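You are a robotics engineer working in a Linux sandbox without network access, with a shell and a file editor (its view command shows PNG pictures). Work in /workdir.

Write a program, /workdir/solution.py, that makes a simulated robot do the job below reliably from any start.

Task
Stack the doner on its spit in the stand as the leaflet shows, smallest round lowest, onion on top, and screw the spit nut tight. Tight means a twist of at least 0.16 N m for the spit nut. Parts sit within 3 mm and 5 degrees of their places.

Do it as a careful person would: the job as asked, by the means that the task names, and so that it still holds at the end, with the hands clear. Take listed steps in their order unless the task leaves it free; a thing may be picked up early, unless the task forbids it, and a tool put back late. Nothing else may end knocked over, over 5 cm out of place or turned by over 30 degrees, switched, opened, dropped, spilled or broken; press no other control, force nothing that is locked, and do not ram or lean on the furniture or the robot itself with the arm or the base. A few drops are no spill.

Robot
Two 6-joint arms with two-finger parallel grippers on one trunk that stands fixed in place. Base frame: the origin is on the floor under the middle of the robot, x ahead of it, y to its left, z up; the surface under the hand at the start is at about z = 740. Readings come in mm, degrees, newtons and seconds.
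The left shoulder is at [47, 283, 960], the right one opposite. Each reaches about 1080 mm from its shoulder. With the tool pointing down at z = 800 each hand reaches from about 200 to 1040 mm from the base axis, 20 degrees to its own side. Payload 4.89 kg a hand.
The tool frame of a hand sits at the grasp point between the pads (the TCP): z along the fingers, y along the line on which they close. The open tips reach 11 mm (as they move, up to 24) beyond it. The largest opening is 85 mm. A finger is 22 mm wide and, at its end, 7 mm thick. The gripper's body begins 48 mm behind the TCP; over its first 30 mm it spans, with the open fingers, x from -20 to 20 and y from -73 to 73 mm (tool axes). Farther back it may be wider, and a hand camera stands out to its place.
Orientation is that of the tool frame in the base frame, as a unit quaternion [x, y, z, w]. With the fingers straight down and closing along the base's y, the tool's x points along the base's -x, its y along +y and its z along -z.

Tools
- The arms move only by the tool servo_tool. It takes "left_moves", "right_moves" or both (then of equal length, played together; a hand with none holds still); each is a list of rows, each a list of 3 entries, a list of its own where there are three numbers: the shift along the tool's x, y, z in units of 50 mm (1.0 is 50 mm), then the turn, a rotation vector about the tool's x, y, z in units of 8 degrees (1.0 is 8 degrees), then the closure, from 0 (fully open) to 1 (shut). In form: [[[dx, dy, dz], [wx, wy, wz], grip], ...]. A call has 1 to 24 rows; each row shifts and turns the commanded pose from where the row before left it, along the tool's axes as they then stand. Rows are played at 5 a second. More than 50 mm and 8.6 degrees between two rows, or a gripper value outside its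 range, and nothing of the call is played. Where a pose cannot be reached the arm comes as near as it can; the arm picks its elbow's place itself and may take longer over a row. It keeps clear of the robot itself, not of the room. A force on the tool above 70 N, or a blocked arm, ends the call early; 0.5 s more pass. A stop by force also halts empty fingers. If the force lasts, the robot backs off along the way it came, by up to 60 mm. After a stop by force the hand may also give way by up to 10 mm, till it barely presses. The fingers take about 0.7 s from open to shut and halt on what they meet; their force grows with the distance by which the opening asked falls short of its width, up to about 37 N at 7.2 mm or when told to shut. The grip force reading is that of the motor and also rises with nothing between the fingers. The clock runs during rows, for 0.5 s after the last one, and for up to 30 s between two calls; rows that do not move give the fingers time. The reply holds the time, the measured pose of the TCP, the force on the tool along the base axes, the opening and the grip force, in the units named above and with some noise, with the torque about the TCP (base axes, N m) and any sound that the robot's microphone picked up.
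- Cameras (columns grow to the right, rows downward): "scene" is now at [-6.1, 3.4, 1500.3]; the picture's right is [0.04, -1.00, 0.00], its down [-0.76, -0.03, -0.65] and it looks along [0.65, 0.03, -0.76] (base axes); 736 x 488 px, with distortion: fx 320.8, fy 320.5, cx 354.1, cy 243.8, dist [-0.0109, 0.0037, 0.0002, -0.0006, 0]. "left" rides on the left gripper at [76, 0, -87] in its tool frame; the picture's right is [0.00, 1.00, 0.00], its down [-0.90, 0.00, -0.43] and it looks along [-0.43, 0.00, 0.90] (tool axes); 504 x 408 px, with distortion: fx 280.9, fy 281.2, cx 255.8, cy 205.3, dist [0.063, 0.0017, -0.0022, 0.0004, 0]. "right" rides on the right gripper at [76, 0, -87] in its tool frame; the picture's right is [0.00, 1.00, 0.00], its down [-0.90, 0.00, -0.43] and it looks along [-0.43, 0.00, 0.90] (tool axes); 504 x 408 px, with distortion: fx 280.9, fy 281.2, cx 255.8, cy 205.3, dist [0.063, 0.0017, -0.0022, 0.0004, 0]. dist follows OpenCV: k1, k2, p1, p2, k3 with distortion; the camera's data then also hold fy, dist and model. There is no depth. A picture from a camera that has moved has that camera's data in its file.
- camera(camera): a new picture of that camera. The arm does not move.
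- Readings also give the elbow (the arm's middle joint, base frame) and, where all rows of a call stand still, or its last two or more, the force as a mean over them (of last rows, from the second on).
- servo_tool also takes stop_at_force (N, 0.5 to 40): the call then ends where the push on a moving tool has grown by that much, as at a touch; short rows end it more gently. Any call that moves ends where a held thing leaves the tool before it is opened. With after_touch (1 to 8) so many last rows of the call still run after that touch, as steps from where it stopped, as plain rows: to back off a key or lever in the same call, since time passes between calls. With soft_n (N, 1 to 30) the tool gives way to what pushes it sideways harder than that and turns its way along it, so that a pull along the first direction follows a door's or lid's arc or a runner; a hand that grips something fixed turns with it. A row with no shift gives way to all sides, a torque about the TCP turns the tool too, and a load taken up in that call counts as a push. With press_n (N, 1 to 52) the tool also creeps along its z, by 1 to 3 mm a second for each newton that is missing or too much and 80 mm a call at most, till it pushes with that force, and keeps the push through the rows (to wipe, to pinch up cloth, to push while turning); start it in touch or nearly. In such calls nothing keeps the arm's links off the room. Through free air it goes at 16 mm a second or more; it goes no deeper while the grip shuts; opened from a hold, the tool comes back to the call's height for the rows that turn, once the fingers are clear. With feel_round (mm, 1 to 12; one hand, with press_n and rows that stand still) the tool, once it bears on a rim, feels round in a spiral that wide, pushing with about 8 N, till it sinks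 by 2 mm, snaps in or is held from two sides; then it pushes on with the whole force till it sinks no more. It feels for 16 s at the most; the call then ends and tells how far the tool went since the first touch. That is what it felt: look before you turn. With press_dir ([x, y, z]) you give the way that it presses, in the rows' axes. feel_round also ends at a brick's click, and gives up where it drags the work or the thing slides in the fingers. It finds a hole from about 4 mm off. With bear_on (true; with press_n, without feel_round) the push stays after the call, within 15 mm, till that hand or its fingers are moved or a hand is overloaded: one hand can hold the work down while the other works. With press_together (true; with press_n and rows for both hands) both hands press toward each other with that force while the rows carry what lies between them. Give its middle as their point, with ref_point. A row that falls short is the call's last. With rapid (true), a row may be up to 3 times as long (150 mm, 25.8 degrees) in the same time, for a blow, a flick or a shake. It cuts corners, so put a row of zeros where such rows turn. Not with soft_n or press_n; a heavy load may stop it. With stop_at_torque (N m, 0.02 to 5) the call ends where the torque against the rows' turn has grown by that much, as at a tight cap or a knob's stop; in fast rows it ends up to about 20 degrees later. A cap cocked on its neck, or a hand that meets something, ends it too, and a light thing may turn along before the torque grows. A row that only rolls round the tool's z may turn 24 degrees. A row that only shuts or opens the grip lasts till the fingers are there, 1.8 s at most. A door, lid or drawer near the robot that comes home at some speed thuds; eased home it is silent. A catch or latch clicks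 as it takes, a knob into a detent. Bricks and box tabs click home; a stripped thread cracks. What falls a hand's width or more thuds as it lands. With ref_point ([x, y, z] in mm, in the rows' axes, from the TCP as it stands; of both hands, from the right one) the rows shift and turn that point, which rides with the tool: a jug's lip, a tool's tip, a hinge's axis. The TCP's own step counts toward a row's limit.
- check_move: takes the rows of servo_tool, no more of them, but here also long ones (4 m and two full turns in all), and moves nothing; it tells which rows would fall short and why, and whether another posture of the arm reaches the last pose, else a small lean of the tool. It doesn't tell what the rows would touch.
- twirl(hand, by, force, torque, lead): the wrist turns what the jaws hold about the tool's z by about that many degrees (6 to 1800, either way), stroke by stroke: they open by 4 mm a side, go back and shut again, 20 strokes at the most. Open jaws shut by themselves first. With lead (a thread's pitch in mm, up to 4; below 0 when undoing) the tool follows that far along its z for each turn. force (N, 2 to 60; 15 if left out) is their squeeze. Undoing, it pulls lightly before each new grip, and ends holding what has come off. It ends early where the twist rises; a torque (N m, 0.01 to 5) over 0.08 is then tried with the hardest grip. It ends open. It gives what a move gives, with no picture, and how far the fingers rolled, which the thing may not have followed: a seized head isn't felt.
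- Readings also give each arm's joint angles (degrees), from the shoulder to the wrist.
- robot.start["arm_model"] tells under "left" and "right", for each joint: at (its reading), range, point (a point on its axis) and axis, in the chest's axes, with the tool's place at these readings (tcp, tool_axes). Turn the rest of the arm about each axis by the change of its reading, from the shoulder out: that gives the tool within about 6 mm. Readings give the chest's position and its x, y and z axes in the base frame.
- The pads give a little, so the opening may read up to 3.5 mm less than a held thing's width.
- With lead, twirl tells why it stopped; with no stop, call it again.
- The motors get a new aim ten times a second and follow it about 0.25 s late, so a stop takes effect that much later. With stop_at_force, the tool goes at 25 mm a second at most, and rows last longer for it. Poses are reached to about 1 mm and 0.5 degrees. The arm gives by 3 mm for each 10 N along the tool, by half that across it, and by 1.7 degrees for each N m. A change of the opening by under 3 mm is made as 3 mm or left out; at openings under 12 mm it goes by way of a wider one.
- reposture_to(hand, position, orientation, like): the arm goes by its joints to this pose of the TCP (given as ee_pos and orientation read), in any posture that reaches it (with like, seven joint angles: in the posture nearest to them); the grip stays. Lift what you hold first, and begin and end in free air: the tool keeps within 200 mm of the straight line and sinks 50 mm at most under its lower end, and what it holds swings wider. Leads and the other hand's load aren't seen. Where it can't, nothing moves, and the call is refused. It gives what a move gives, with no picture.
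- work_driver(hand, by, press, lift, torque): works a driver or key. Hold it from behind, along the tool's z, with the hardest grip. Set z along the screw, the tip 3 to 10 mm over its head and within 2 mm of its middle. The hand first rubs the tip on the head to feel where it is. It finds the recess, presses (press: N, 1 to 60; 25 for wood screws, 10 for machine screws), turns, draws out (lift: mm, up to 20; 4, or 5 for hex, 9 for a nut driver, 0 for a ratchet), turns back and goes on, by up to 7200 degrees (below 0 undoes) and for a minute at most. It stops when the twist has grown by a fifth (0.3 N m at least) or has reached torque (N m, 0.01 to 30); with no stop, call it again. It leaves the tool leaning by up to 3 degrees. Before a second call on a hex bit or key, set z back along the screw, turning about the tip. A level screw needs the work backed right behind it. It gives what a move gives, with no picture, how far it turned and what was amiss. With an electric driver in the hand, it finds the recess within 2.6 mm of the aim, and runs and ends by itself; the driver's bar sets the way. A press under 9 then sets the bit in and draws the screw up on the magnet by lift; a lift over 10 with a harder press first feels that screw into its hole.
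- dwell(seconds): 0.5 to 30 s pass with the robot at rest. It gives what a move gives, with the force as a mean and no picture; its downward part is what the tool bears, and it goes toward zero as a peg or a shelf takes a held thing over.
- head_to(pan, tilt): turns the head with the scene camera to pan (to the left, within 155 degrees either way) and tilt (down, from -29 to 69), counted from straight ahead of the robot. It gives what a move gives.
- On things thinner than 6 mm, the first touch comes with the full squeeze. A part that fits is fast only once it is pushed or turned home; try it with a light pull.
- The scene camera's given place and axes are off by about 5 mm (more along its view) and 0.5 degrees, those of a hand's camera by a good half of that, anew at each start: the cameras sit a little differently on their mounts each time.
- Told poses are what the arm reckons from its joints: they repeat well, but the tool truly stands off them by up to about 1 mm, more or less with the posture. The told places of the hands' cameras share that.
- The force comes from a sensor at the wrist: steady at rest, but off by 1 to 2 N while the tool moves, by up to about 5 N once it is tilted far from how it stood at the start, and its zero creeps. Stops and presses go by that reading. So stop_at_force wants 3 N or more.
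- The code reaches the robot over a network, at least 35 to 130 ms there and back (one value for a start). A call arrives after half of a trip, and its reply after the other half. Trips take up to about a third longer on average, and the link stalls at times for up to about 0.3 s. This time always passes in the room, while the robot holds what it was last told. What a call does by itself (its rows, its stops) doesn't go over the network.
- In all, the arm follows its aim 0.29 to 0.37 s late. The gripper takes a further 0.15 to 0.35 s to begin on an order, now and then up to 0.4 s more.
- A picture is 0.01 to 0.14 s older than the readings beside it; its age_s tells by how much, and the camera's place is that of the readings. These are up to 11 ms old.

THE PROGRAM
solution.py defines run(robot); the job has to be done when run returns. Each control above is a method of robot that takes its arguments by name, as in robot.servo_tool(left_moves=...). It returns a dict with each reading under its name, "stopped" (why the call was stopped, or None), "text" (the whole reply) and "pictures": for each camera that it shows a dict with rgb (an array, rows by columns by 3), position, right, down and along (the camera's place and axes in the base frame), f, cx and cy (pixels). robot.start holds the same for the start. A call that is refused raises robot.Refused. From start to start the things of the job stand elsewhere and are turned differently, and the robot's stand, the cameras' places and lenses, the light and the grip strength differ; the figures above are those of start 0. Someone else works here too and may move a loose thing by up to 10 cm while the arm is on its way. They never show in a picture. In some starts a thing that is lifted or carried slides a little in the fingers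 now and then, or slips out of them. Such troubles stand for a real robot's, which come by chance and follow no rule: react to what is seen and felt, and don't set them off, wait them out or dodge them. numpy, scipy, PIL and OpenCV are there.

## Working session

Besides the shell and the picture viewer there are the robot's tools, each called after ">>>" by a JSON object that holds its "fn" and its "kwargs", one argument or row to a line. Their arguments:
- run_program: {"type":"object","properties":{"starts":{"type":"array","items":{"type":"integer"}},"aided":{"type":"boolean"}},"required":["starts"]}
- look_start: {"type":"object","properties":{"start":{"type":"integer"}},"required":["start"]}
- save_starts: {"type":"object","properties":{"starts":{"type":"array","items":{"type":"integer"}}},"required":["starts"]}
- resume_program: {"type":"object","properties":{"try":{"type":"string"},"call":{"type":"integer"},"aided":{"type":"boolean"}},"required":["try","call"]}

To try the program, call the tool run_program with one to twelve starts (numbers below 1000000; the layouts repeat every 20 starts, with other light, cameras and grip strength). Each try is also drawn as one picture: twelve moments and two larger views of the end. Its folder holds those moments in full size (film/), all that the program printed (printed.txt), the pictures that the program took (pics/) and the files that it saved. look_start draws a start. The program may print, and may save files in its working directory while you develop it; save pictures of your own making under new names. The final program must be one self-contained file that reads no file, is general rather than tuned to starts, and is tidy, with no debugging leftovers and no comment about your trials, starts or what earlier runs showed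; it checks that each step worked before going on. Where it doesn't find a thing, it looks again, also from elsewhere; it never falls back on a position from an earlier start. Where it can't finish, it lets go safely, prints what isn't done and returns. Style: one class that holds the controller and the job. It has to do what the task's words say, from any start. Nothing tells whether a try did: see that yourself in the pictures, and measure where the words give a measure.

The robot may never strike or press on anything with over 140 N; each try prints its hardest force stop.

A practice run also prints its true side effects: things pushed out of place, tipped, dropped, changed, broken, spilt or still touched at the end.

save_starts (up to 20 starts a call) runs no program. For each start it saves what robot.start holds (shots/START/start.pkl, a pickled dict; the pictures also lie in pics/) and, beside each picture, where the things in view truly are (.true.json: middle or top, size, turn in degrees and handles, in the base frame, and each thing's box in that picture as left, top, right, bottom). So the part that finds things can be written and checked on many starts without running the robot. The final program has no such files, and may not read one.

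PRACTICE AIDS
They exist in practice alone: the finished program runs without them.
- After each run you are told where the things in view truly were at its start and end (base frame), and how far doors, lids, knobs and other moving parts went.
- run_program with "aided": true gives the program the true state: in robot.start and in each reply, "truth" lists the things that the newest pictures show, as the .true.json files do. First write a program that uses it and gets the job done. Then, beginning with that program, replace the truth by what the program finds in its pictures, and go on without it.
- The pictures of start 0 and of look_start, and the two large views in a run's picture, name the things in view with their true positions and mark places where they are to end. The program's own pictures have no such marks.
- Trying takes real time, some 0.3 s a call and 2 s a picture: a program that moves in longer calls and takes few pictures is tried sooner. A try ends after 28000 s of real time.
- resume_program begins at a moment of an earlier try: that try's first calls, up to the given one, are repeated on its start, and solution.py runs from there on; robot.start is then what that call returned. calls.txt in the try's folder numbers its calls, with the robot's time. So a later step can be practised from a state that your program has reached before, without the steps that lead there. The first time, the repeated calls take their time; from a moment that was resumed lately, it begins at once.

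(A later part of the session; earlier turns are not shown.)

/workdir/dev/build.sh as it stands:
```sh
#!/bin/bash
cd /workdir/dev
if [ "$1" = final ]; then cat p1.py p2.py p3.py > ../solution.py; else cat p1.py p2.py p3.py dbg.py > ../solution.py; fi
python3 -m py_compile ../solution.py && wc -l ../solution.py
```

```bash
cd /workdir/dev && sed -i 's/^DROP = .*/DROP = {"round": 0.4, "plate": 0.4, "spit": 0.4, "onion": 0.5, "nut": 0.5, "range": (50, 200)}/' dbg.py && ./build.sh
```

```text
1527 ../solution.py
```

>>> {"fn": "run_program", "kwargs": {
  "starts": [40,41,42,43,44,45,46,50],
  "aided": true
}}

```text
start 40: the program ran to its end; ended at 1004 s after 535 calls; force stops 0; side effects: dn round3 was dropped, not set down; dn round0 was dropped, not set down; dn round5 was dropped, not set down; picture: runs/022_start40/film.png
truly, at the start (base frame, mm): doner spit middle [517.0, -25.0, 768.0], turned 86.0 degrees; spit plate middle [681.0, 157.0, 795.0], turned -4.0 degrees; small lamb round middle [689.0, 281.0, 789.0], turned -4.0 degrees; small chicken round middle [644.0, -350.0, 795.0], turned -4.0 degrees; medium lamb round middle [653.0, -226.0, 801.0], turned -4.0 degrees; medium chicken round middle [694.0, 342.0, 807.0], turned -4.0 degrees; large lamb round middle [685.0, 219.0, 813.0], turned -4.0 degrees; large chicken round middle [648.0, -288.0, 819.0], turned -4.0 degrees; cored onion half middle [494.0, -298.0, 753.0], turned 0.0 degrees; spit nut middle [683.0, -137.0, 754.0], turned -92.0 degrees; leaflet middle [909.0, -159.0, 873.0], turned -82.0 degrees
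truly, at the end (base frame, mm): spit plate middle [697.0, -29.0, 806.0], turned -99.0 degrees; small lamb round middle [698.0, -28.0, 819.0], turned -134.0 degrees; small chicken round middle [699.0, -28.0, 841.0], turned -32.0 degrees; medium lamb round middle [698.0, -28.0, 863.0], turned -35.0 degrees; medium chicken round middle [698.0, -27.0, 885.0], turned -105.0 degrees; large lamb round middle [698.0, -27.0, 907.0], turned -72.0 degrees; large chicken round middle [698.0, -27.0, 929.0], turned -17.0 degrees; cored onion half middle [697.0, -28.0, 953.0], turned 118.0 degrees; spit nut middle [697.0, -29.0, 982.0], turned 66.0 degrees
                                                                                                                                                                                                                                                                                                                                                                                                                                                                                                                                                                                                                                                                                                                                                                                                                                                                                                                                                                                                                                                                                                                                                                                                                                                                                                                                                                                                                                                                                                                                                                                                                                                                                                                                                                                                                  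                                                                                                                                                                                                                                                                                                                                                                                                                                                                                                                                                                                                                                                                                                                                                                                |

start 41: the program ran to its end; ended at 837 s after 462 calls; force stops 0; side effects: none; picture: runs/022_start41/film.png
truly, at the start (base frame, mm): doner spit middle [578.0, -8.0, 768.0], turned 97.0 degrees; spit plate middle [704.0, 201.0, 795.0], turned 7.0 degrees; small lamb round middle [690.0, 324.0, 789.0], turned 7.0 degrees; small chicken round middle [764.0, -304.0, 795.0], turned 7.0 degrees; medium lamb round middle [749.0, -180.0, 801.0], turned 7.0 degrees; medium chicken round middle [683.0, 386.0, 807.0], turned 7.0 degrees; large lamb round middle [697.0, 263.0, 813.0], turned 7.0 degrees; large chicken round middle [756.0, -242.0, 819.0], turned 7.0 degrees; cored onion half middle [699.0, -384.0, 753.0], turned -84.0 degrees; spit nut middle [627.0, -271.0, 754.0], turned 100.0 degrees
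truly, at the end (base frame, mm): spit plate middle [756.0, 22.0, 806.0], turned -91.0 degrees; small lamb round middle [756.0, 22.0, 819.0], turned -100.0 degrees; small chicken round middle [756.0, 20.0, 841.0], turned -44.0 degrees; medium lamb round middle [755.0, 21.0, 863.0], turned -47.0 degrees; medium chicken round middle [755.0, 22.0, 885.0], turned -71.0 degrees; large lamb round middle [754.0, 22.0, 907.0], turned -59.0 degrees; large chicken round middle [755.0, 22.0, 929.0], turned -1.0 degrees; cored onion half middle [756.0, 22.0, 953.0], turned 157.0 degrees; spit nut middle [756.0, 22.0, 982.0], turned -95.0 degrees
                                                                                                                                                                                                                                                                                                                                                                                                                                                                                                                                                                                                                                                                                                                                                                                                                                                                                                                                                                                                                                                                                                                                                                                                                                                                                                                                                                                                                                                                                                                                                                                                                                                                                                                                                                                                                            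                                                                                                                                                                                                                                                                                                                                                                                                                                                                                                                                                                                                                                                                                                                                                                      |

start 42: the program ran to its end; ended at 1158 s after 575 calls; force stops 0; side effects: dn spit was dropped, not set down; dn round5 was dropped, not set down; dn plate was dropped, not set down; picture: runs/022_start42/film.png
truly, at the start (base frame, mm): doner spit middle [522.0, -100.0, 768.0], turned 96.0 degrees; spit plate middle [652.0, 107.0, 795.0], turned 6.0 degrees; small lamb round middle [639.0, 230.0, 789.0], turned 6.0 degrees; small chicken round middle [704.0, -398.0, 795.0], turned 6.0 degrees; medium lamb round middle [691.0, -275.0, 801.0], turned 6.0 degrees; medium chicken round middle [633.0, 292.0, 807.0], turned 6.0 degrees; large lamb round middle [645.0, 169.0, 813.0], turned 6.0 degrees; large chicken round middle [698.0, -337.0, 819.0], turned 6.0 degrees; cored onion half middle [691.0, -472.0, 753.0], turned 89.0 degrees; spit nut middle [563.0, -318.0, 754.0], turned 164.0 degrees
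truly, at the end (base frame, mm): spit plate middle [700.0, -73.0, 806.0], turned -111.0 degrees; small lamb round middle [701.0, -72.0, 819.0], turned -101.0 degrees; small chicken round middle [700.0, -74.0, 841.0], turned -46.0 degrees; medium lamb round middle [699.0, -74.0, 863.0], turned -47.0 degrees; medium chicken round middle [699.0, -73.0, 885.0], turned -80.0 degrees; large lamb round middle [699.0, -72.0, 907.0], turned -64.0 degrees; large chicken round middle [699.0, -73.0, 929.0], turned -7.0 degrees; cored onion half middle [701.0, -73.0, 953.0], turned -87.0 degrees; spit nut middle [700.0, -73.0, 982.0], turned 45.0 degrees
                                                                                                                                                                                                                                                                                                                                                                                                                                                                                                                                                                                                                                                                                                                                                                                                                                                                                                                                                                                                                                                                                                                                                                                                                                                                                                                                                                                                                                                                                                                                                                                                                                                                                                                                                                                                                   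                                                                                                                                                                                                                                                                                                                                                                                                                                                                                                                                                                                                                                                                                                                                                                               |

start 43: the program ran to its end; ended at 839 s after 459 calls; force stops 0; side effects: none; picture: runs/022_start43/film.png
truly, at the start (base frame, mm): doner spit middle [498.0, -2.0, 768.0], turned 90.0 degrees; spit plate middle [647.0, 191.0, 795.0], turned 0.0 degrees; small lamb round middle [647.0, 315.0, 789.0], turned 0.0 degrees; small chicken round middle [649.0, -317.0, 795.0], turned 0.0 degrees; medium lamb round middle [649.0, -193.0, 801.0], turned 0.0 degrees; medium chicken round middle [647.0, 377.0, 807.0], turned 0.0 degrees; large lamb round middle [647.0, 253.0, 813.0], turned 0.0 degrees; large chicken round middle [649.0, -255.0, 819.0], turned 0.0 degrees; cored onion half middle [525.0, -369.0, 753.0], turned 94.0 degrees; spit nut middle [580.0, -134.0, 754.0], turned -151.0 degrees
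truly, at the end (base frame, mm): spit plate middle [678.0, 8.0, 806.0], turned -97.0 degrees; small lamb round middle [679.0, 8.0, 819.0], turned -121.0 degrees; small chicken round middle [678.0, 7.0, 841.0], turned -28.0 degrees; medium lamb round middle [677.0, 7.0, 863.0], turned -29.0 degrees; medium chicken round middle [678.0, 7.0, 885.0], turned -77.0 degrees; large lamb round middle [677.0, 8.0, 907.0], turned -71.0 degrees; large chicken round middle [677.0, 8.0, 929.0], turned -7.0 degrees; cored onion half middle [679.0, 7.0, 953.0], turned -139.0 degrees; spit nut middle [678.0, 8.0, 982.0], turned 23.0 degrees
                                                                                                                                                                                                                                                                                                                                                                                                                                                                                                                                                                                                                                                                                                                                                                                                                                                                                                                                                                                                                                                                                                                                                                                                                                                                                                                                                                                                                                                                                                                                                                                                                                                                                                                                                                                                                                     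                                                                                                                                                                                                                                                                                                                                                                                                                                                                                                                                                                                                                                                                                                                                                             |

start 44: the program ran to its end; ended at 863 s after 467 calls; force stops 0; side effects: none; picture: runs/022_start44/film.png
truly, at the start (base frame, mm): doner spit middle [510.0, -27.0, 768.0], turned 84.0 degrees; spit plate middle [680.0, 149.0, 795.0], turned -6.0 degrees; small lamb round middle [694.0, 272.0, 789.0], turned -6.0 degrees; small chicken round middle [625.0, -356.0, 795.0], turned -6.0 degrees; medium lamb round middle [639.0, -233.0, 801.0], turned -6.0 degrees; medium chicken round middle [700.0, 334.0, 807.0], turned -6.0 degrees; large lamb round middle [687.0, 210.0, 813.0], turned -6.0 degrees; large chicken round middle [632.0, -295.0, 819.0], turned -6.0 degrees; cored onion half middle [613.0, -165.0, 753.0], turned -159.0 degrees; spit nut middle [495.0, -260.0, 754.0], turned 120.0 degrees
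truly, at the end (base frame, mm): spit plate middle [691.0, -37.0, 806.0], turned -110.0 degrees; small lamb round middle [691.0, -37.0, 819.0], turned -115.0 degrees; small chicken round middle [691.0, -37.0, 841.0], turned -35.0 degrees; medium lamb round middle [690.0, -37.0, 863.0], turned -38.0 degrees; medium chicken round middle [690.0, -39.0, 885.0], turned -85.0 degrees; large lamb round middle [689.0, -37.0, 907.0], turned -72.0 degrees; large chicken round middle [689.0, -37.0, 929.0], turned -15.0 degrees; cored onion half middle [691.0, -37.0, 953.0], turned -122.0 degrees; spit nut middle [690.0, -37.0, 982.0], turned -41.0 degrees
                                                                                                                                                                                                                                                                                                                                                                                                                                                                                                                                                                                                                                                                                                                                                                                                                                                                                                                                                                                                                                                                                                                                                                                                                                                                                                                                                                                                                                                                                                                                                                                                                                                                                                                                                                                                                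                                                                                                                                                                                                                                                                                                                                                                                                                                                                                                                                                                                                                                                                                                                                                                                  |

start 45: the program ran to its end; ended at 1151 s after 673 calls; force stops 0; side effects: none; picture: runs/022_start45/film.png
truly, at the start (base frame, mm): doner spit middle [587.0, -7.0, 768.0], turned 90.0 degrees; spit plate middle [736.0, 186.0, 795.0], turned 0.0 degrees; small lamb round middle [736.0, 310.0, 789.0], turned 0.0 degrees; small chicken round middle [739.0, -322.0, 795.0], turned 0.0 degrees; medium lamb round middle [738.0, -198.0, 801.0], turned 0.0 degrees; medium chicken round middle [735.0, 372.0, 807.0], turned 0.0 degrees; large lamb round middle [736.0, 248.0, 813.0], turned 0.0 degrees; large chicken round middle [738.0, -260.0, 819.0], turned 0.0 degrees; cored onion half middle [688.0, -402.0, 753.0], turned 71.0 degrees; spit nut middle [895.0, -343.0, 754.0], turned -98.0 degrees
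truly, at the end (base frame, mm): spit plate middle [767.0, 2.0, 806.0], turned -98.0 degrees; small lamb round middle [768.0, 3.0, 819.0], turned -104.0 degrees; small chicken round middle [767.0, 2.0, 841.0], turned -47.0 degrees; medium lamb round middle [767.0, 2.0, 863.0], turned -51.0 degrees; medium chicken round middle [767.0, 3.0, 885.0], turned -91.0 degrees; large lamb round middle [768.0, 3.0, 907.0], turned -65.0 degrees; large chicken round middle [765.0, 3.0, 929.0], turned -7.0 degrees; cored onion half middle [767.0, 3.0, 953.0], turned -41.0 degrees; spit nut middle [767.0, 3.0, 982.0], turned 14.0 degrees
                                                                                                                                                                                                                                                                                                                                                                                                                                                                                                                                                                                                                                                                                                                                                                                                                                                                                                                                                                                                                                                                                                                                                                                                                                                                                                                                                                                                                                                                                                                                                                                                                                                                                                                                                                                                                                      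                                                                                                                                                                                                                                                                                                                                                                                                                                                                                                                                                                                                                                                                                                                                                            |

start 46: the program ran to its end; ended at 936 s after 500 calls; force stops 0; side effects: none; picture: runs/022_start46/film.png
truly, at the start (base frame, mm): doner spit middle [511.0, -68.0, 768.0], turned 83.0 degrees; spit plate middle [682.0, 107.0, 795.0], turned -7.0 degrees; small lamb round middle [696.0, 230.0, 789.0], turned -7.0 degrees; small chicken round middle [624.0, -398.0, 795.0], turned -7.0 degrees; medium lamb round middle [638.0, -275.0, 801.0], turned -7.0 degrees; medium chicken round middle [703.0, 292.0, 807.0], turned -7.0 degrees; large lamb round middle [689.0, 168.0, 813.0], turned -7.0 degrees; large chicken round middle [631.0, -336.0, 819.0], turned -7.0 degrees; cored onion half middle [761.0, -216.0, 753.0], turned 137.0 degrees; spit nut middle [512.0, -388.0, 754.0], turned -134.0 degrees
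truly, at the end (base frame, mm): spit plate middle [691.0, -79.0, 806.0], turned -115.0 degrees; small lamb round middle [692.0, -79.0, 819.0], turned -126.0 degrees; small chicken round middle [691.0, -81.0, 841.0], turned -35.0 degrees; medium lamb round middle [690.0, -80.0, 863.0], turned -38.0 degrees; medium chicken round middle [690.0, -79.0, 885.0], turned -86.0 degrees; large lamb round middle [690.0, -79.0, 907.0], turned -74.0 degrees; large chicken round middle [690.0, -79.0, 929.0], turned -14.0 degrees; cored onion half middle [691.0, -80.0, 953.0], turned -99.0 degrees; spit nut middle [691.0, -79.0, 982.0], turned -117.0 degrees
                                                                                                                                                                                                                                                                                                                                                                                                                                                                                                                                                                                                                                                                                                                                                                                                                                                                                                                                                                                                                                                                                                                                                                                                                                                                                                                                                                                                                                                                                                                                                                                                                                                                                                                                                                                                                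                                                                                                                                                                                                                                                                                                                                                                                                                                                                                                                                                                                                                                                                                                                                                                                  |

start 50: the program ran to its end; ended at 555 s after 252 calls; force stops 5, the hardest at 192 N; side effects: none; picture: runs/022_start50/film.png
truly, at the start (base frame, mm): doner spit middle [495.0, -183.0, 768.0], turned 87.0 degrees; spit plate middle [655.0, 2.0, 795.0], turned -3.0 degrees; small lamb round middle [662.0, 126.0, 789.0], turned -3.0 degrees; small chicken round middle [627.0, -505.0, 795.0], turned -3.0 degrees; medium lamb round middle [634.0, -382.0, 801.0], turned -3.0 degrees; medium chicken round middle [666.0, 187.0, 807.0], turned -3.0 degrees; large lamb round middle [659.0, 64.0, 813.0], turned -3.0 degrees; large chicken round middle [631.0, -444.0, 819.0], turned -3.0 degrees; cored onion half middle [462.0, -593.0, 753.0], turned -139.0 degrees; spit nut middle [785.0, -526.0, 754.0], turned 105.0 degrees; leaflet middle [859.0, -57.0, 873.0], turned -90.0 degrees
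truly, at the end (base frame, mm): doner spit middle [675.0, -183.0, 865.0], turned 87.0 degrees; spit plate middle [675.0, -183.0, 806.0], turned -95.0 degrees; small lamb round middle [668.0, 146.0, 805.0], turned -111.0 degrees; small chicken round middle [627.0, -505.0, 795.0], turned -3.0 degrees; medium lamb round middle [634.0, -382.0, 801.0], turned -3.0 degrees; medium chicken round middle [666.0, 191.0, 807.0], turned -22.0 degrees; large lamb round middle [659.0, 64.0, 813.0], turned -3.0 degrees; large chicken round middle [631.0, -444.0, 819.0], turned -3.0 degrees; cored onion half middle [462.0, -593.0, 753.0], turned -139.0 degrees; spit nut middle [785.0, -526.0, 754.0], turned 105.0 degrees
                                                                                                                                                                                                                                                                                                                                                                                                                                                                                                                                                                                                                                                                                                                                                                                                                                                                                                                                                                                                                                                                                                                                                                                                                                                                                                                                                                                                                                                                                                                                                                                                                                                                                                                                                 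                                                                                                                                                                                                                                                                                                                                                                                                                                                                                                                                                                                                                                                                                                                                                                                                                                                 |
```

```bash
cd /workdir && grep -a -A200 "DROP small lamb" runs/022_start50/printed.txt | grep -av "^ *|" | cut -c1-260 | head -60
```

```text
[ 243.7   254] DROP small lamb round 161
[ 245.6   257]    left move [621.4, 127.8, 971.6] F [-1.8, -0.7, -2.1] T [0.09, 0.0, 0.1] w 20.8 19.3 
[ 249.5   261] MOVE FAILED pick_from_slot fetch [ 621.57  127.81 1040.  ] [621.4, 127.7, 971.4] [22.5, 17.1, 0.0, 109.9, 20.9, -108.9, 5.4]  0.1
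right_joint angles: [-29.1, 19.5, 0.0, 96.1, -52.1, -18.5, -77.0]
right_elbow: [188.0, -483.0, 1360.9]
left joints allow a turn about the tool's z of: [180.0, -170.0]
chest position: [-0.1, 0.3, 960.0]
chest axes: [[1.0, 0.0, 0.0], [0.0, 1.0, 0.0], [0.0, 0.0, 1.0]]
head pan, tilt: [-12.9, 47.3]
[ 249.5   261] TROUBLE RuntimeError the small lamb round slipped out of the fingers ['install', 'fetch', 'pick_from_slot', 'move']
the small lamb round slipped out of the fingers
[ 252.3   262]    left shift [573.1, 129.8, 984.5] F [-1.4, -0.7, -1.2] T [0.1, -0.09, 0.1] w 16.3 0.0 
[ 256.6   266] ===== small lamb round [662.28 125.71 960.6 ] 0.0
[ 283.3   291]  POSE small lamb round [44, 45, 46, 47, 48] m0.87 [-27. 328.  64.] lean 51 err [-0.15  0.23 -1.03] tilt 52
[ 298.8   306]    left travel [641.7, 83.2, 891.0] F [-0.2, 1.1, 5.0] T [-0.06, -0.18, 0.03] w 46.4 1.1 stopped in row 17 (left hand): the force on the tool passed its limit at 91 N (the readings are from after the
[ 298.8   306] MOVE FAILED travel approach [635.95  83.22 865.71] [641.7, 83.2, 891.0] [21.0, 30.5, 0.0, 90.1, 123.1, 96.6, 109.9]  axes: [[1.0, -0.0001, 0.0001], [0.0001, 1.0, 0.0], [-0.0001, 0.0, 1.0]]
head pan, tilt: [-12.9, 47.3]
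stops so far: 1, the hardest at 91 N
stopped in row 17 (left hand): the force on the tool passed its limit at 91 N (the readings are from after the stop); the commanded pose is now the measured one
[ 298.8   306] TROUBLE RuntimeError the left hand did not get to its goal: stopped in row 17 (left hand): the force on the tool passed its limit at 91 N (the readings are from after the stop); the commanded pose is now the measured one ['install', 'fetch', 'pi
the left hand did not get to its goal: stopped in row 17 (left hand): the force on the tool passed its limit at 91 N (the readings are from after the stop); the commanded pose is now the measured one
[ 301.6   309]    left shift [636.8, 77.7, 939.9] F [-0.7, 0.2, -0.1] T [-0.01, -0.1, -0.01] w 44.9 0.0 
[ 305.2   312] ===== small lamb round [666.85 146.23 803.97] 0.0
[ 326.8   336]  POSE small lamb round [50, 51, 52, 53, 54] m0.86 [-26. 329.  64.] lean 51 err [-0.07  0.53 -1.04] tilt 52
[ 339.0   347]    left travel [638.4, 82.4, 897.2] F [-1.2, 0.2, 4.1] T [-0.07, -0.15, -0.03] w 45.1 0.3 stopped in row 17 (left hand): the force on the tool passed its limit at 89 N (the readings are from after the
[ 339.0   347] MOVE FAILED travel approach [636.14  83.28 865.51] [638.4, 82.4, 897.2] [21.2, 30.5, 0.0, 88.5, 119.7, 96.9, 110.4] ]
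chest axes: [[1.0, 0.0, 0.0002], [0.0, 1.0, 0.0], [-0.0002, 0.0, 1.0]]
head pan, tilt: [-12.9, 47.3]
stops so far: 2, the hardest at 91 N
stopped in row 17 (left hand): the force on the tool passed its limit at 89 N (the readings are from after the stop); the commanded pose is now the measured one
[ 339.0   347] TROUBLE RuntimeError the left hand did not get to its goal: stopped in row 17 (left hand): the force on the tool passed its limit at 89 N (the readings are from after the stop); the commanded pose is now the measured one ['install', 'fetch', 'pi
the left hand did not get to its goal: stopped in row 17 (left hand): the force on the tool passed its limit at 89 N (the readings are from after the stop); the commanded pose is now the measured one
[ 341.7   349]    left shift [636.2, 77.7, 946.4] F [-0.5, 0.1, -0.4] T [0.0, -0.06, -0.01] w 44.9 0.0 
[ 345.4   353] ===== small lamb round [666.93 146.53 803.96] 0.0
[ 366.6   380]  POSE small lamb round [56, 57, 58, 59, 60] m0.85 [-26. 329.  64.] lean 51 err [-0.13  0.47 -1.2 ] tilt 52
[ 378.4   393]  fit pick_loose small lamb round [61] 0.62 [667.6  146.66 803.8 ] by [ 0.73 -0.81  0.  ] axis [-0.05 -0.77  0.63] err [ 0.6   0.66 -1.2 ] tilt 52
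[ 378.4   393]  TAKE left small lamb round pick_loose gap -4 lean 6 w 32.1 False
[ 382.4   397]    left take [639.4, 130.1, 828.3] F [-0.1, -0.3, -0.1] T [0.04, -0.02, 0.01] w 44.9 0.0 
[ 385.7   402]  TOOK 31.2 35.2
[ 387.0   406]    left shift [639.4, 130.0, 839.6] F [-0.3, -0.8, -2.1] T [0.04, -0.01, -0.01] w 31.2 35.1 
[ 389.4   410]    left shift [636.6, 84.4, 878.2] F [-0.4, 2.1, -1.6] T [-0.01, -0.01, 0.03] w 30.8 24.8 
[ 391.5   414]    left pick_loose [637.4, 83.6, 1040.1] F [-0.7, 0.0, -2.0] T [-0.03, -0.06, 0.0] w 30.8 24.7 
[ 401.3   432]    left travel [546.2, -45.2, 1041.4] F [1.0, 0.2, -2.3] T [-0.19, 0.13, -0.1] w 30.8 25.2 
[ 405.4   438]  fit measure_grasp small lamb round [62, 63] 0.79 [ 573.96  -45.89 1011.18] by [ 0.44  0.54 -0.13] axis [ 0.03 -0.13  0.99] err [0.96 0.11 0.18] tilt 8
[ 405.4   438]  grasp small lamb round [-15.87 -26.43  27.57] -> [-16.28 -26.97  25.86] turn [ 0.31 -7.11  0.02]
[ 405.4   438]  TAKE right small lamb round hand_over gap 0 lean 94 w 22 True
[ 408.8   444]    right take [525.9, -89.8, 1006.2] F [-1.0, -2.7, -1.7] T [0.2, -0.29, 0.02] w 40.4 0.5 stopped in row 2 (right hand): the force on the tool changed by as much as was asked (hand on the other arm); 
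[ 409.7   446] TROUBLE RuntimeError the right hand did not get hold of the small lamb round ['install', 'fetch', 'hand_over', 'take']
the right hand did not get hold of the small lamb round
[ 412.5   450]    right shift [463.0, -143.1, 1001.5] F [-1.4, -2.4, -2.2] T [0.13, -0.26, 0.08] w 40.4 0.0 
[ 420.2   461]    left travel [640.9, 131.3, 889.7] F [-0.7, -0.6, -1.3] T [0.06, -0.05, 0.02] w 30.8 24.5 
[ 423.2   466]    left shift [640.7, 130.6, 841.0] F [-0.4, -2.8, -1.7] T [-0.28, 0.06, -0.17] w 30.8 25.5 stopped in row 2 (left hand): the force on the tool changed by as much as was asked; the commanded pose now li
[ 427.5   471]    left shift [638.4, 126.6, 891.2] F [-0.4, 0.0, -0.5] T [0.01, -0.04, 0.0] w 45.1 0.1 
[ 431.3   474] ===== small lamb round [639.5 129.  828.5] 0.0
[ 451.9   500]  POSE small lamb round [65, 66, 67, 68, 69] m0.82 [-27. 329.  64.] lean 51 err [-1.2   0.54 -1.48] tilt 52
[ 467.2   517]    left travel [636.7, 83.2, 900.0] F [-1.6, 0.1, 3.4] T [-0.04, -0.21, 0.0] w 45.1 0.5 stopped in row 17 (left hand): the force on the tool passed its limit at 192 N (the readings are from after th
[ 467.2   517] MOVE FAILED travel approach [635.55  83.41 864.94] [636.7, 83.2, 900.0] [21.2, 30.3, 0.0, 88.3, 118.8, 96.7, 109.6] chest axes: [[1.0, 0.0, 0.0004], [0.0, 1.0, 0.0], [-0.0004, 0.0, 1.0]]
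head pan, tilt: [-12.9, 47.3]
stops so far: 3, the hardest at 192 N
stopped in row 17 (left hand): the force on the tool passed its limit at 192 N (the readings are from after the stop); the commanded pose is now the measured one
```

```bash
cd /workdir && for s in 40 41 42 43 44 45 46; do echo "== $s"; grep -a "DROP\|TROUBLE\|TAKE.*\(loose\|over\)\|POSE" runs/022_start$s/printed.txt | grep -av "slipped out" | sed 's/^\[[^]]*\] *//; s/\[[0-9, ]*\] m/m/; s/  */ /g; s/ round//' | cut -c1-130 | awk '/DROP/{on=1} on' | grep -av "TAKE right \(onion\|nut\) pick_loose.*True" | grep -av "POSE \(onion\|nut\).*lean 0 .*tilt 0" ; done
```

```text
== 40
DROP spit 106
POSE spit m0.71 [-107. -35. 11.] lean 94 err [-2.56 1.16 -1.59] tilt 94
TAKE right spit pick_loose gap 14 lean 34 w 12 True
DROP small lamb 150
POSE small lamb m0.89 [-29. 307. 50.] lean 90 err [-0.17 0.1 -0.5 ] tilt 90
DROP medium chicken 186
POSE medium chicken m0.93 [-27. 369. 68.] lean 90 err [-0.1 0.57 -0.39] tilt 90
DROP large chicken 130
POSE large chicken m0.92 [ -34. -260. 80.] lean 90 err [ 0.03 1.41 -0.23] tilt 90
DROP onion 57
DROP nut 155
== 41
DROP small chicken 131
POSE small chicken m0.89 [ -30. -322. 56.] lean 92 err [-0.7 1.04 0.17] tilt 90
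DROP medium lamb 193
POSE medium lamb m0.89 [ -29. -200. 62.] lean 90 err [-0.31 -0.25 -0.1 ] tilt 90
DROP onion 104
== 42
DROP spit 168
POSE spit m0.68 [-184. -39. 24.] lean 86 err [-0.34 0.89 -1.8 ] tilt 86
TAKE right spit pick_loose gap 20 lean 26 w 12 True
DROP plate 142
POSE plate m0.30 [ -41. -349. 52.] lean 111 err [ 48.39 -530.78 -3.38] tilt 90
POSE plate m0.74 [-34. 184. 55.] lean 90 err [-0.11 -0.49 -0.13] tilt 90
DROP small chicken 96
POSE small chicken m0.90 [ -28. -323. 56.] lean 93 err [-0.69 0.38 -0.08] tilt 90
DROP medium lamb 82
POSE medium lamb m0.91 [ -27. -201. 61.] lean 89 err [-0.06 -0.33 0.06] tilt 90
DROP large chicken 120
POSE large chicken m0.84 [ -35. -263. 79.] lean 91 err [ 0.58 -0.58 -0.55] tilt 90
DROP nut 62
POSE nut m0.83 [-114. -183. 14.] lean 180 err [-0.12 0.04 -0.3 ] tilt 180
TAKE right nut pick_loose gap 19 lean 0 w 42 False
TAKE left nut hand_over gap 0 lean 84 w 42 True
== 43
DROP small lamb 184
POSE small lamb m0.88 [-31. 309. 49.] lean 90 err [-0.41 -0.03 -0.75] tilt 90
DROP large lamb 112
POSE large lamb m0.87 [-34. 247. 73.] lean 91 err [ 0.16 0.46 -1.28] tilt 90
DROP onion 144
== 44
DROP plate 157
POSE plate m0.35 [ -72. -201. 41.] lean 69 err [ -80.23 -378.97 -13.52] tilt 90
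POSE plate m0.73 [-34. 184. 55.] lean 90 err [-0.6 0.15 0.05] tilt 90
DROP onion 119
DROP nut 147
== 45
DROP spit 104
POSE spit m0.63 [-180. -36. 25.] lean 85 err [ 1.06 0.86 -3.42] tilt 85
TAKE right spit pick_loose gap 22 lean 25 w 12 True
TROUBLE RuntimeError the spit does not go into its place ['install', 'place_spit', 'lower']
POSE spit m0.68 [-177. -38. 25.] lean 86 err [-1.16 0.19 -0.51] tilt 86
TAKE right spit pick_loose gap 22 lean 26 w 12 True
DROP small chicken 55
POSE small chicken m0.89 [ -27. -323. 55.] lean 93 err [-0.22 1.35 -0.66] tilt 90
DROP medium lamb 130
POSE medium lamb m0.91 [ -27. -200. 61.] lean 89 err [-0.56 0.01 -0.44] tilt 90
DROP medium chicken 64
POSE medium chicken m0.93 [-26. 369. 68.] lean 91 err [-0.86 -0.12 -0.22] tilt 90
POSE nut m0.36 [ 9. 723. 17.] lean 104 err [-122.24 1069.06 2.83] tilt 0
DROP nut 166
== 46
DROP plate 179
POSE plate m0.56 [ 253. -113. 49.] lean 110 err [ 248.27 -328.21 -6.56] tilt 90
POSE plate m0.76 [-31. 184. 55.] lean 90 err [ 0.15 -0.57 -0.94] tilt 90
DROP medium lamb 85
POSE medium lamb m0.93 [ -33. -199. 60.] lean 91 err [-0.5 0.34 -0.69] tilt 90
DROP nut 124
POSE nut m0.87 [-141. -280. 14.] lean 180 err [ 0.26 -0.11 -0.3 ] tilt 180
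TAKE right nut pick_loose gap 19 lean 0 w 42 False
TAKE left nut hand_over gap 0 lean 90 w 42 True
```

```bash
cd /workdir && grep -a -A400 "DROP spit" runs/022_start45/printed.txt | grep -a "TOOK\|fit\|lower\|TROUBLE" | sed 's/^\[[^]]*\] *//; s/  */ /g; s/stopped in row.*/STOP/' | cut -c1-200 | (head -14; echo ...; grep -a -B3 -A8 TROUBLE); ls runs/022_start45/f*.jpg | head -8
```

```text
TROUBLE RuntimeError the spit slipped out of the fingers ['install', 'fetch', 'pick_loose', 'move']
fit pick_loose spit [32] 0.51 [584.84 -33.45 764.58] by [-0.22 0.69 0. ] axis [-0.02 -1. 0.09] err [-1.16 1.55 -3.42] tilt 85
TOOK 16.7 38.8
right lower [756.6, 2.6, 918.9] F [-0.7, -1.3, -4.0] T [0.17, -0.13, 0.09] w 16.7 38.7 
fit measure_grasp spit [33, 34] 0.72 [762.67 2.67 929.31] by [-1.34 -0. 1.59] axis [0.01 0. 1. ] err [-1.33 0.67 0.31] tilt 0
right lower [761.1, 2.4, 900.0] F [-0.9, -1.3, -3.8] T [0.16, -0.15, 0.1] w 16.7 38.9 
right lower [761.4, 3.1, 916.5] F [-0.5, -1.1, -4.3] T [0.14, -0.15, 0.06] w 16.7 38.5 
fit measure_grasp spit [35, 36] 0.72 [767.3 3.14 927.4 ] by [-1.4 -0.03 1.21] axis [0.01 0. 1. ] err [-1.7 0.14 0.4 ] tilt 1
right lower [761.8, 3.2, 900.3] F [-0.3, -1.3, -3.6] T [0.18, -0.05, 0.11] w 16.7 38.7 
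right lower [761.4, 3.3, 916.2] F [-1.3, -1.5, -4.8] T [0.18, -0.27, 0.12] w 16.7 39.0 
fit measure_grasp spit [37, 38] 0.74 [767.33 3.2 926.76] by [-2.48 -0.16 1.07] axis [0. 0. 1.] err [-0.67 0.2 0.76] tilt 1
right lower [763.9, 3.3, 899.8] F [-1.0, -1.5, -3.9] T [0.16, -0.15, 0.13] w 16.7 38.6 
right lower [761.5, 2.8, 916.3] F [-0.7, -1.2, -4.3] T [0.16, -0.17, 0.07] w 16.7 38.3 
fit measure_grasp spit [39, 40] 0.76 [766.1 2.68 927.11] by [-2.64 -0.03 0.98] axis [-0.03 0. 1. ] err [-2.9 0.68 0.11] tilt 1
...
 small chicken round [94] 1.00 [ 737.59 -322.04 795. ] by [ 0.21 -0.83 0. ] axis [ 0.01 -1. 0. ] err [-1.41 -0.04 0. ] tilt 90
TOOK 20.5 22.6
TROUBLE RuntimeError the small chicken round slipped out of the fingers ['install', 'fetch', 'pick_from_slot', 'move']
fit pick_from_slot small chicken round [101] 0.99 [ 742.01 -322.48 795. ] by [ 0.22 -1.09 0. ] axis [ 0.01 -1. -0. ] err [ 0.01 -0.48 -1. ] tilt 90
TOOK 20.5 22.7
right lower [729.6, -27.8, 1014.4] F [0.1, -5.5, -3.2] T [0.15, -0.26, 0.53] w 20.5 22.7 
fit measure_grasp small chicken round [102, 103] 0.91 [ 766.21 3.87 1014.3 ] by [ 0.63 -0.06 -0.14] axis [0.01 0. 1. ] err [0.21 0.87 0.3 ] tilt 0
right lower [730.6, -28.7, 998.8] F [-0.5, -5.6, -3.2] T [0.14, -0.25, 0.49] w 20.5 22.5 
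fit sits_on_stack small chicken round [104, 105] 0.95 [766.21 2.23 841.21] by [-1.05 -0.73 0.21] axis [0. 0. 1.] err [0.21 0.23 0.21] tilt 0
fit pick_from_slot medium lamb round [106] 1.00 [ 737.41 -196.87 801. ] by [0.08 0.41 0. ] axis [ 0.01 -1. 0. ] err [-0.59 1.13 0. ] tilt 90
TOOK 20.5 23.0
TROUBLE RuntimeError the medium lamb round slipped out of the fingers ['install', 'fetch', 'pick_from_slot', 'move']
fit pick_from_slot medium lamb round [113] 1.00 [ 741.46 -196.22 801. ] by [0.02 0.03 0. ] axis [ 0.01 -1. 0. ] err [-0.54 0.78 0. ] tilt 90
TOOK 20.5 23.1
right lower [723.6, -21.0, 1015.3] F [-1.0, -4.7, -3.5] T [0.12, -0.19, 0.44] w 20.5 23.1 
fit measure_grasp medium lamb round [114, 115] 0.93 [ 767.49 4.25 1015.28] by [-1.38 -0.06 -0.23] axis [-0. 0. 1.] err [-0.51 1.25 0.28] tilt 0
right lower [723.2, -22.4, 999.3] F [-0.9, -5.2, -4.1] T [0.17, -0.26, 0.49] w 20.5 22.5 
fit sits_on_stack medium lamb round [116, 117] 0.94 [766.09 2.17 863.59] by [-1.18 -0.78 0.59] axis [-0. 0. 1.] err [0.09 1.17 0.59] tilt 0
fit pick_from_slot medium chicken round [118] 1.00 [734.9 372.19 807. ] by [-0.24 -0.25 0. ] axis [ 0.01 -1. -0. ] err [-0.1 0.19 0. ] tilt 90
TOOK 20.5 26.6
TROUBLE RuntimeError the medium chicken round slipped out of the fingers ['install', 'fetch', 'pick_from_slot', 'move']
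fit pick_from_slot medium chicken round [125] 0.99 [739.19 371.84 807. ] by [ 0.05 -0.79 0. ] axis [ 0.01 -1. -0. ] err [-0.81 -0.16 -1. ] tilt 90
TOOK 20.5 23.5
left lower [721.5, 30.1, 1016.3] F [2.4, 2.8, -1.7] T [0.23, 0.09, -0.56] w 20.5 23.7 
fit measure_grasp medium chicken round [126, 127] 0.95 [ 768.47 2.95 1016.31] by [ 0.24 -0.41 -0.28] axis [-0.01 0.01 1. ] err [ 0.47 -0.05 -0.69] tilt 0
left lower [720.7, 30.1, 1000.4] F [2.1, 2.8, -1.6] T [0.22, 0.12, -0.54] w 20.5 23.5 
fit sits_on_stack medium chicken round [128, 129] 0.93 [766.86 3.35 884.78] by [-0.41 0.4 -0.22] axis [-0.01 0. 1. ] err [-0.14 0.35 -0.22] tilt 0
fit pick_from_slot large lamb round [130] 1.00 [735.74 248.67 813. ] by [-0.05 -0.15 0. ] axis [ 0.01 -1. -0. ] err [-0.26 0.67 0. ] tilt 90
TOOK 20.5 30.3
--
fit sits_on_stack onion [149, 150] 0.94 [767.34 2.97 953.15] by [0.08 0.01 0.15] axis [ 0. -0. 1.] err [ 0.34 -0.03 0.15] tilt 0
fit pick_loose nut [162] 0.95 [ 895.01 -342.54 753.7 ] by [0.11 0.19 0. ] axis [-0. 0. 1.] err [ 0.01 0.46 -0.3 ] tilt 0
TOOK 41.6 38.0
TROUBLE RuntimeError the nut slipped out of the fingers ['install', 'fetch', 'pick_loose', 'move']
fit pick_loose nut [169] 0.99 [ 894.54 -339.93 753.7 ] by [ 0.05 -0. 0. ] axis [-0. 0. 1.] err [-0.46 0.07 -0.3 ] tilt 0
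TOOK 41.6 38.7
right lower [766.6, 2.7, 1032.7] F [-0.1, -0.3, -0.6] T [0.04, 0.04, -0.03] w 41.6 38.6 
fit measure_grasp nut [170, 171] 0.90 [ 766.87 2.37 1017.69] by [-0.42 0.83 -1.22] axis [-0. -0. 1.] err [-0.13 0.37 0.69] tilt 0
right lower [766.5, 2.7, 1016.4] F [-0.2, -0.3, -0.5] T [0.04, 0.02, -0.02] w 41.6 39.1 
fit sits_on_stack nut [172, 173] 0.97 [766.93 2.41 991.07] by [-0.33 -0.54 0.37] axis [ 0.01 -0. 1. ] err [-0.07 0.41 0.07] tilt 0
runs/022_start45/f024_pose.jpg
runs/022_start45/f025_pick_loose.jpg
runs/022_start45/f031_pose.jpg
runs/022_start45/f032_pick_loose.jpg
runs/022_start45/f034_measure_grasp.jpg
runs/022_start45/f036_measure_grasp.jpg
runs/022_start45/f038_measure_grasp.jpg
runs/022_start45/f040_measure_grasp.jpg
```

```bash
cd /workdir && python3 -c "
import cv2,numpy as np
a=cv2.imread('runs/022_start50/f063_measure_grasp.jpg'); b=cv2.imread('runs/022_start50/f048_pose.jpg')
a=cv2.resize(a,None,fx=.5,fy=.5,interpolation=cv2.INTER_AREA); b=cv2.resize(b,(a.shape[1],int(b.shape[0]*a.shape[1]/b.shape[1])),interpolation=cv2.INTER_AREA)
cv2.imwrite('v/a.png',np.vstack([b,a]))"
```

```text
(no output)
```

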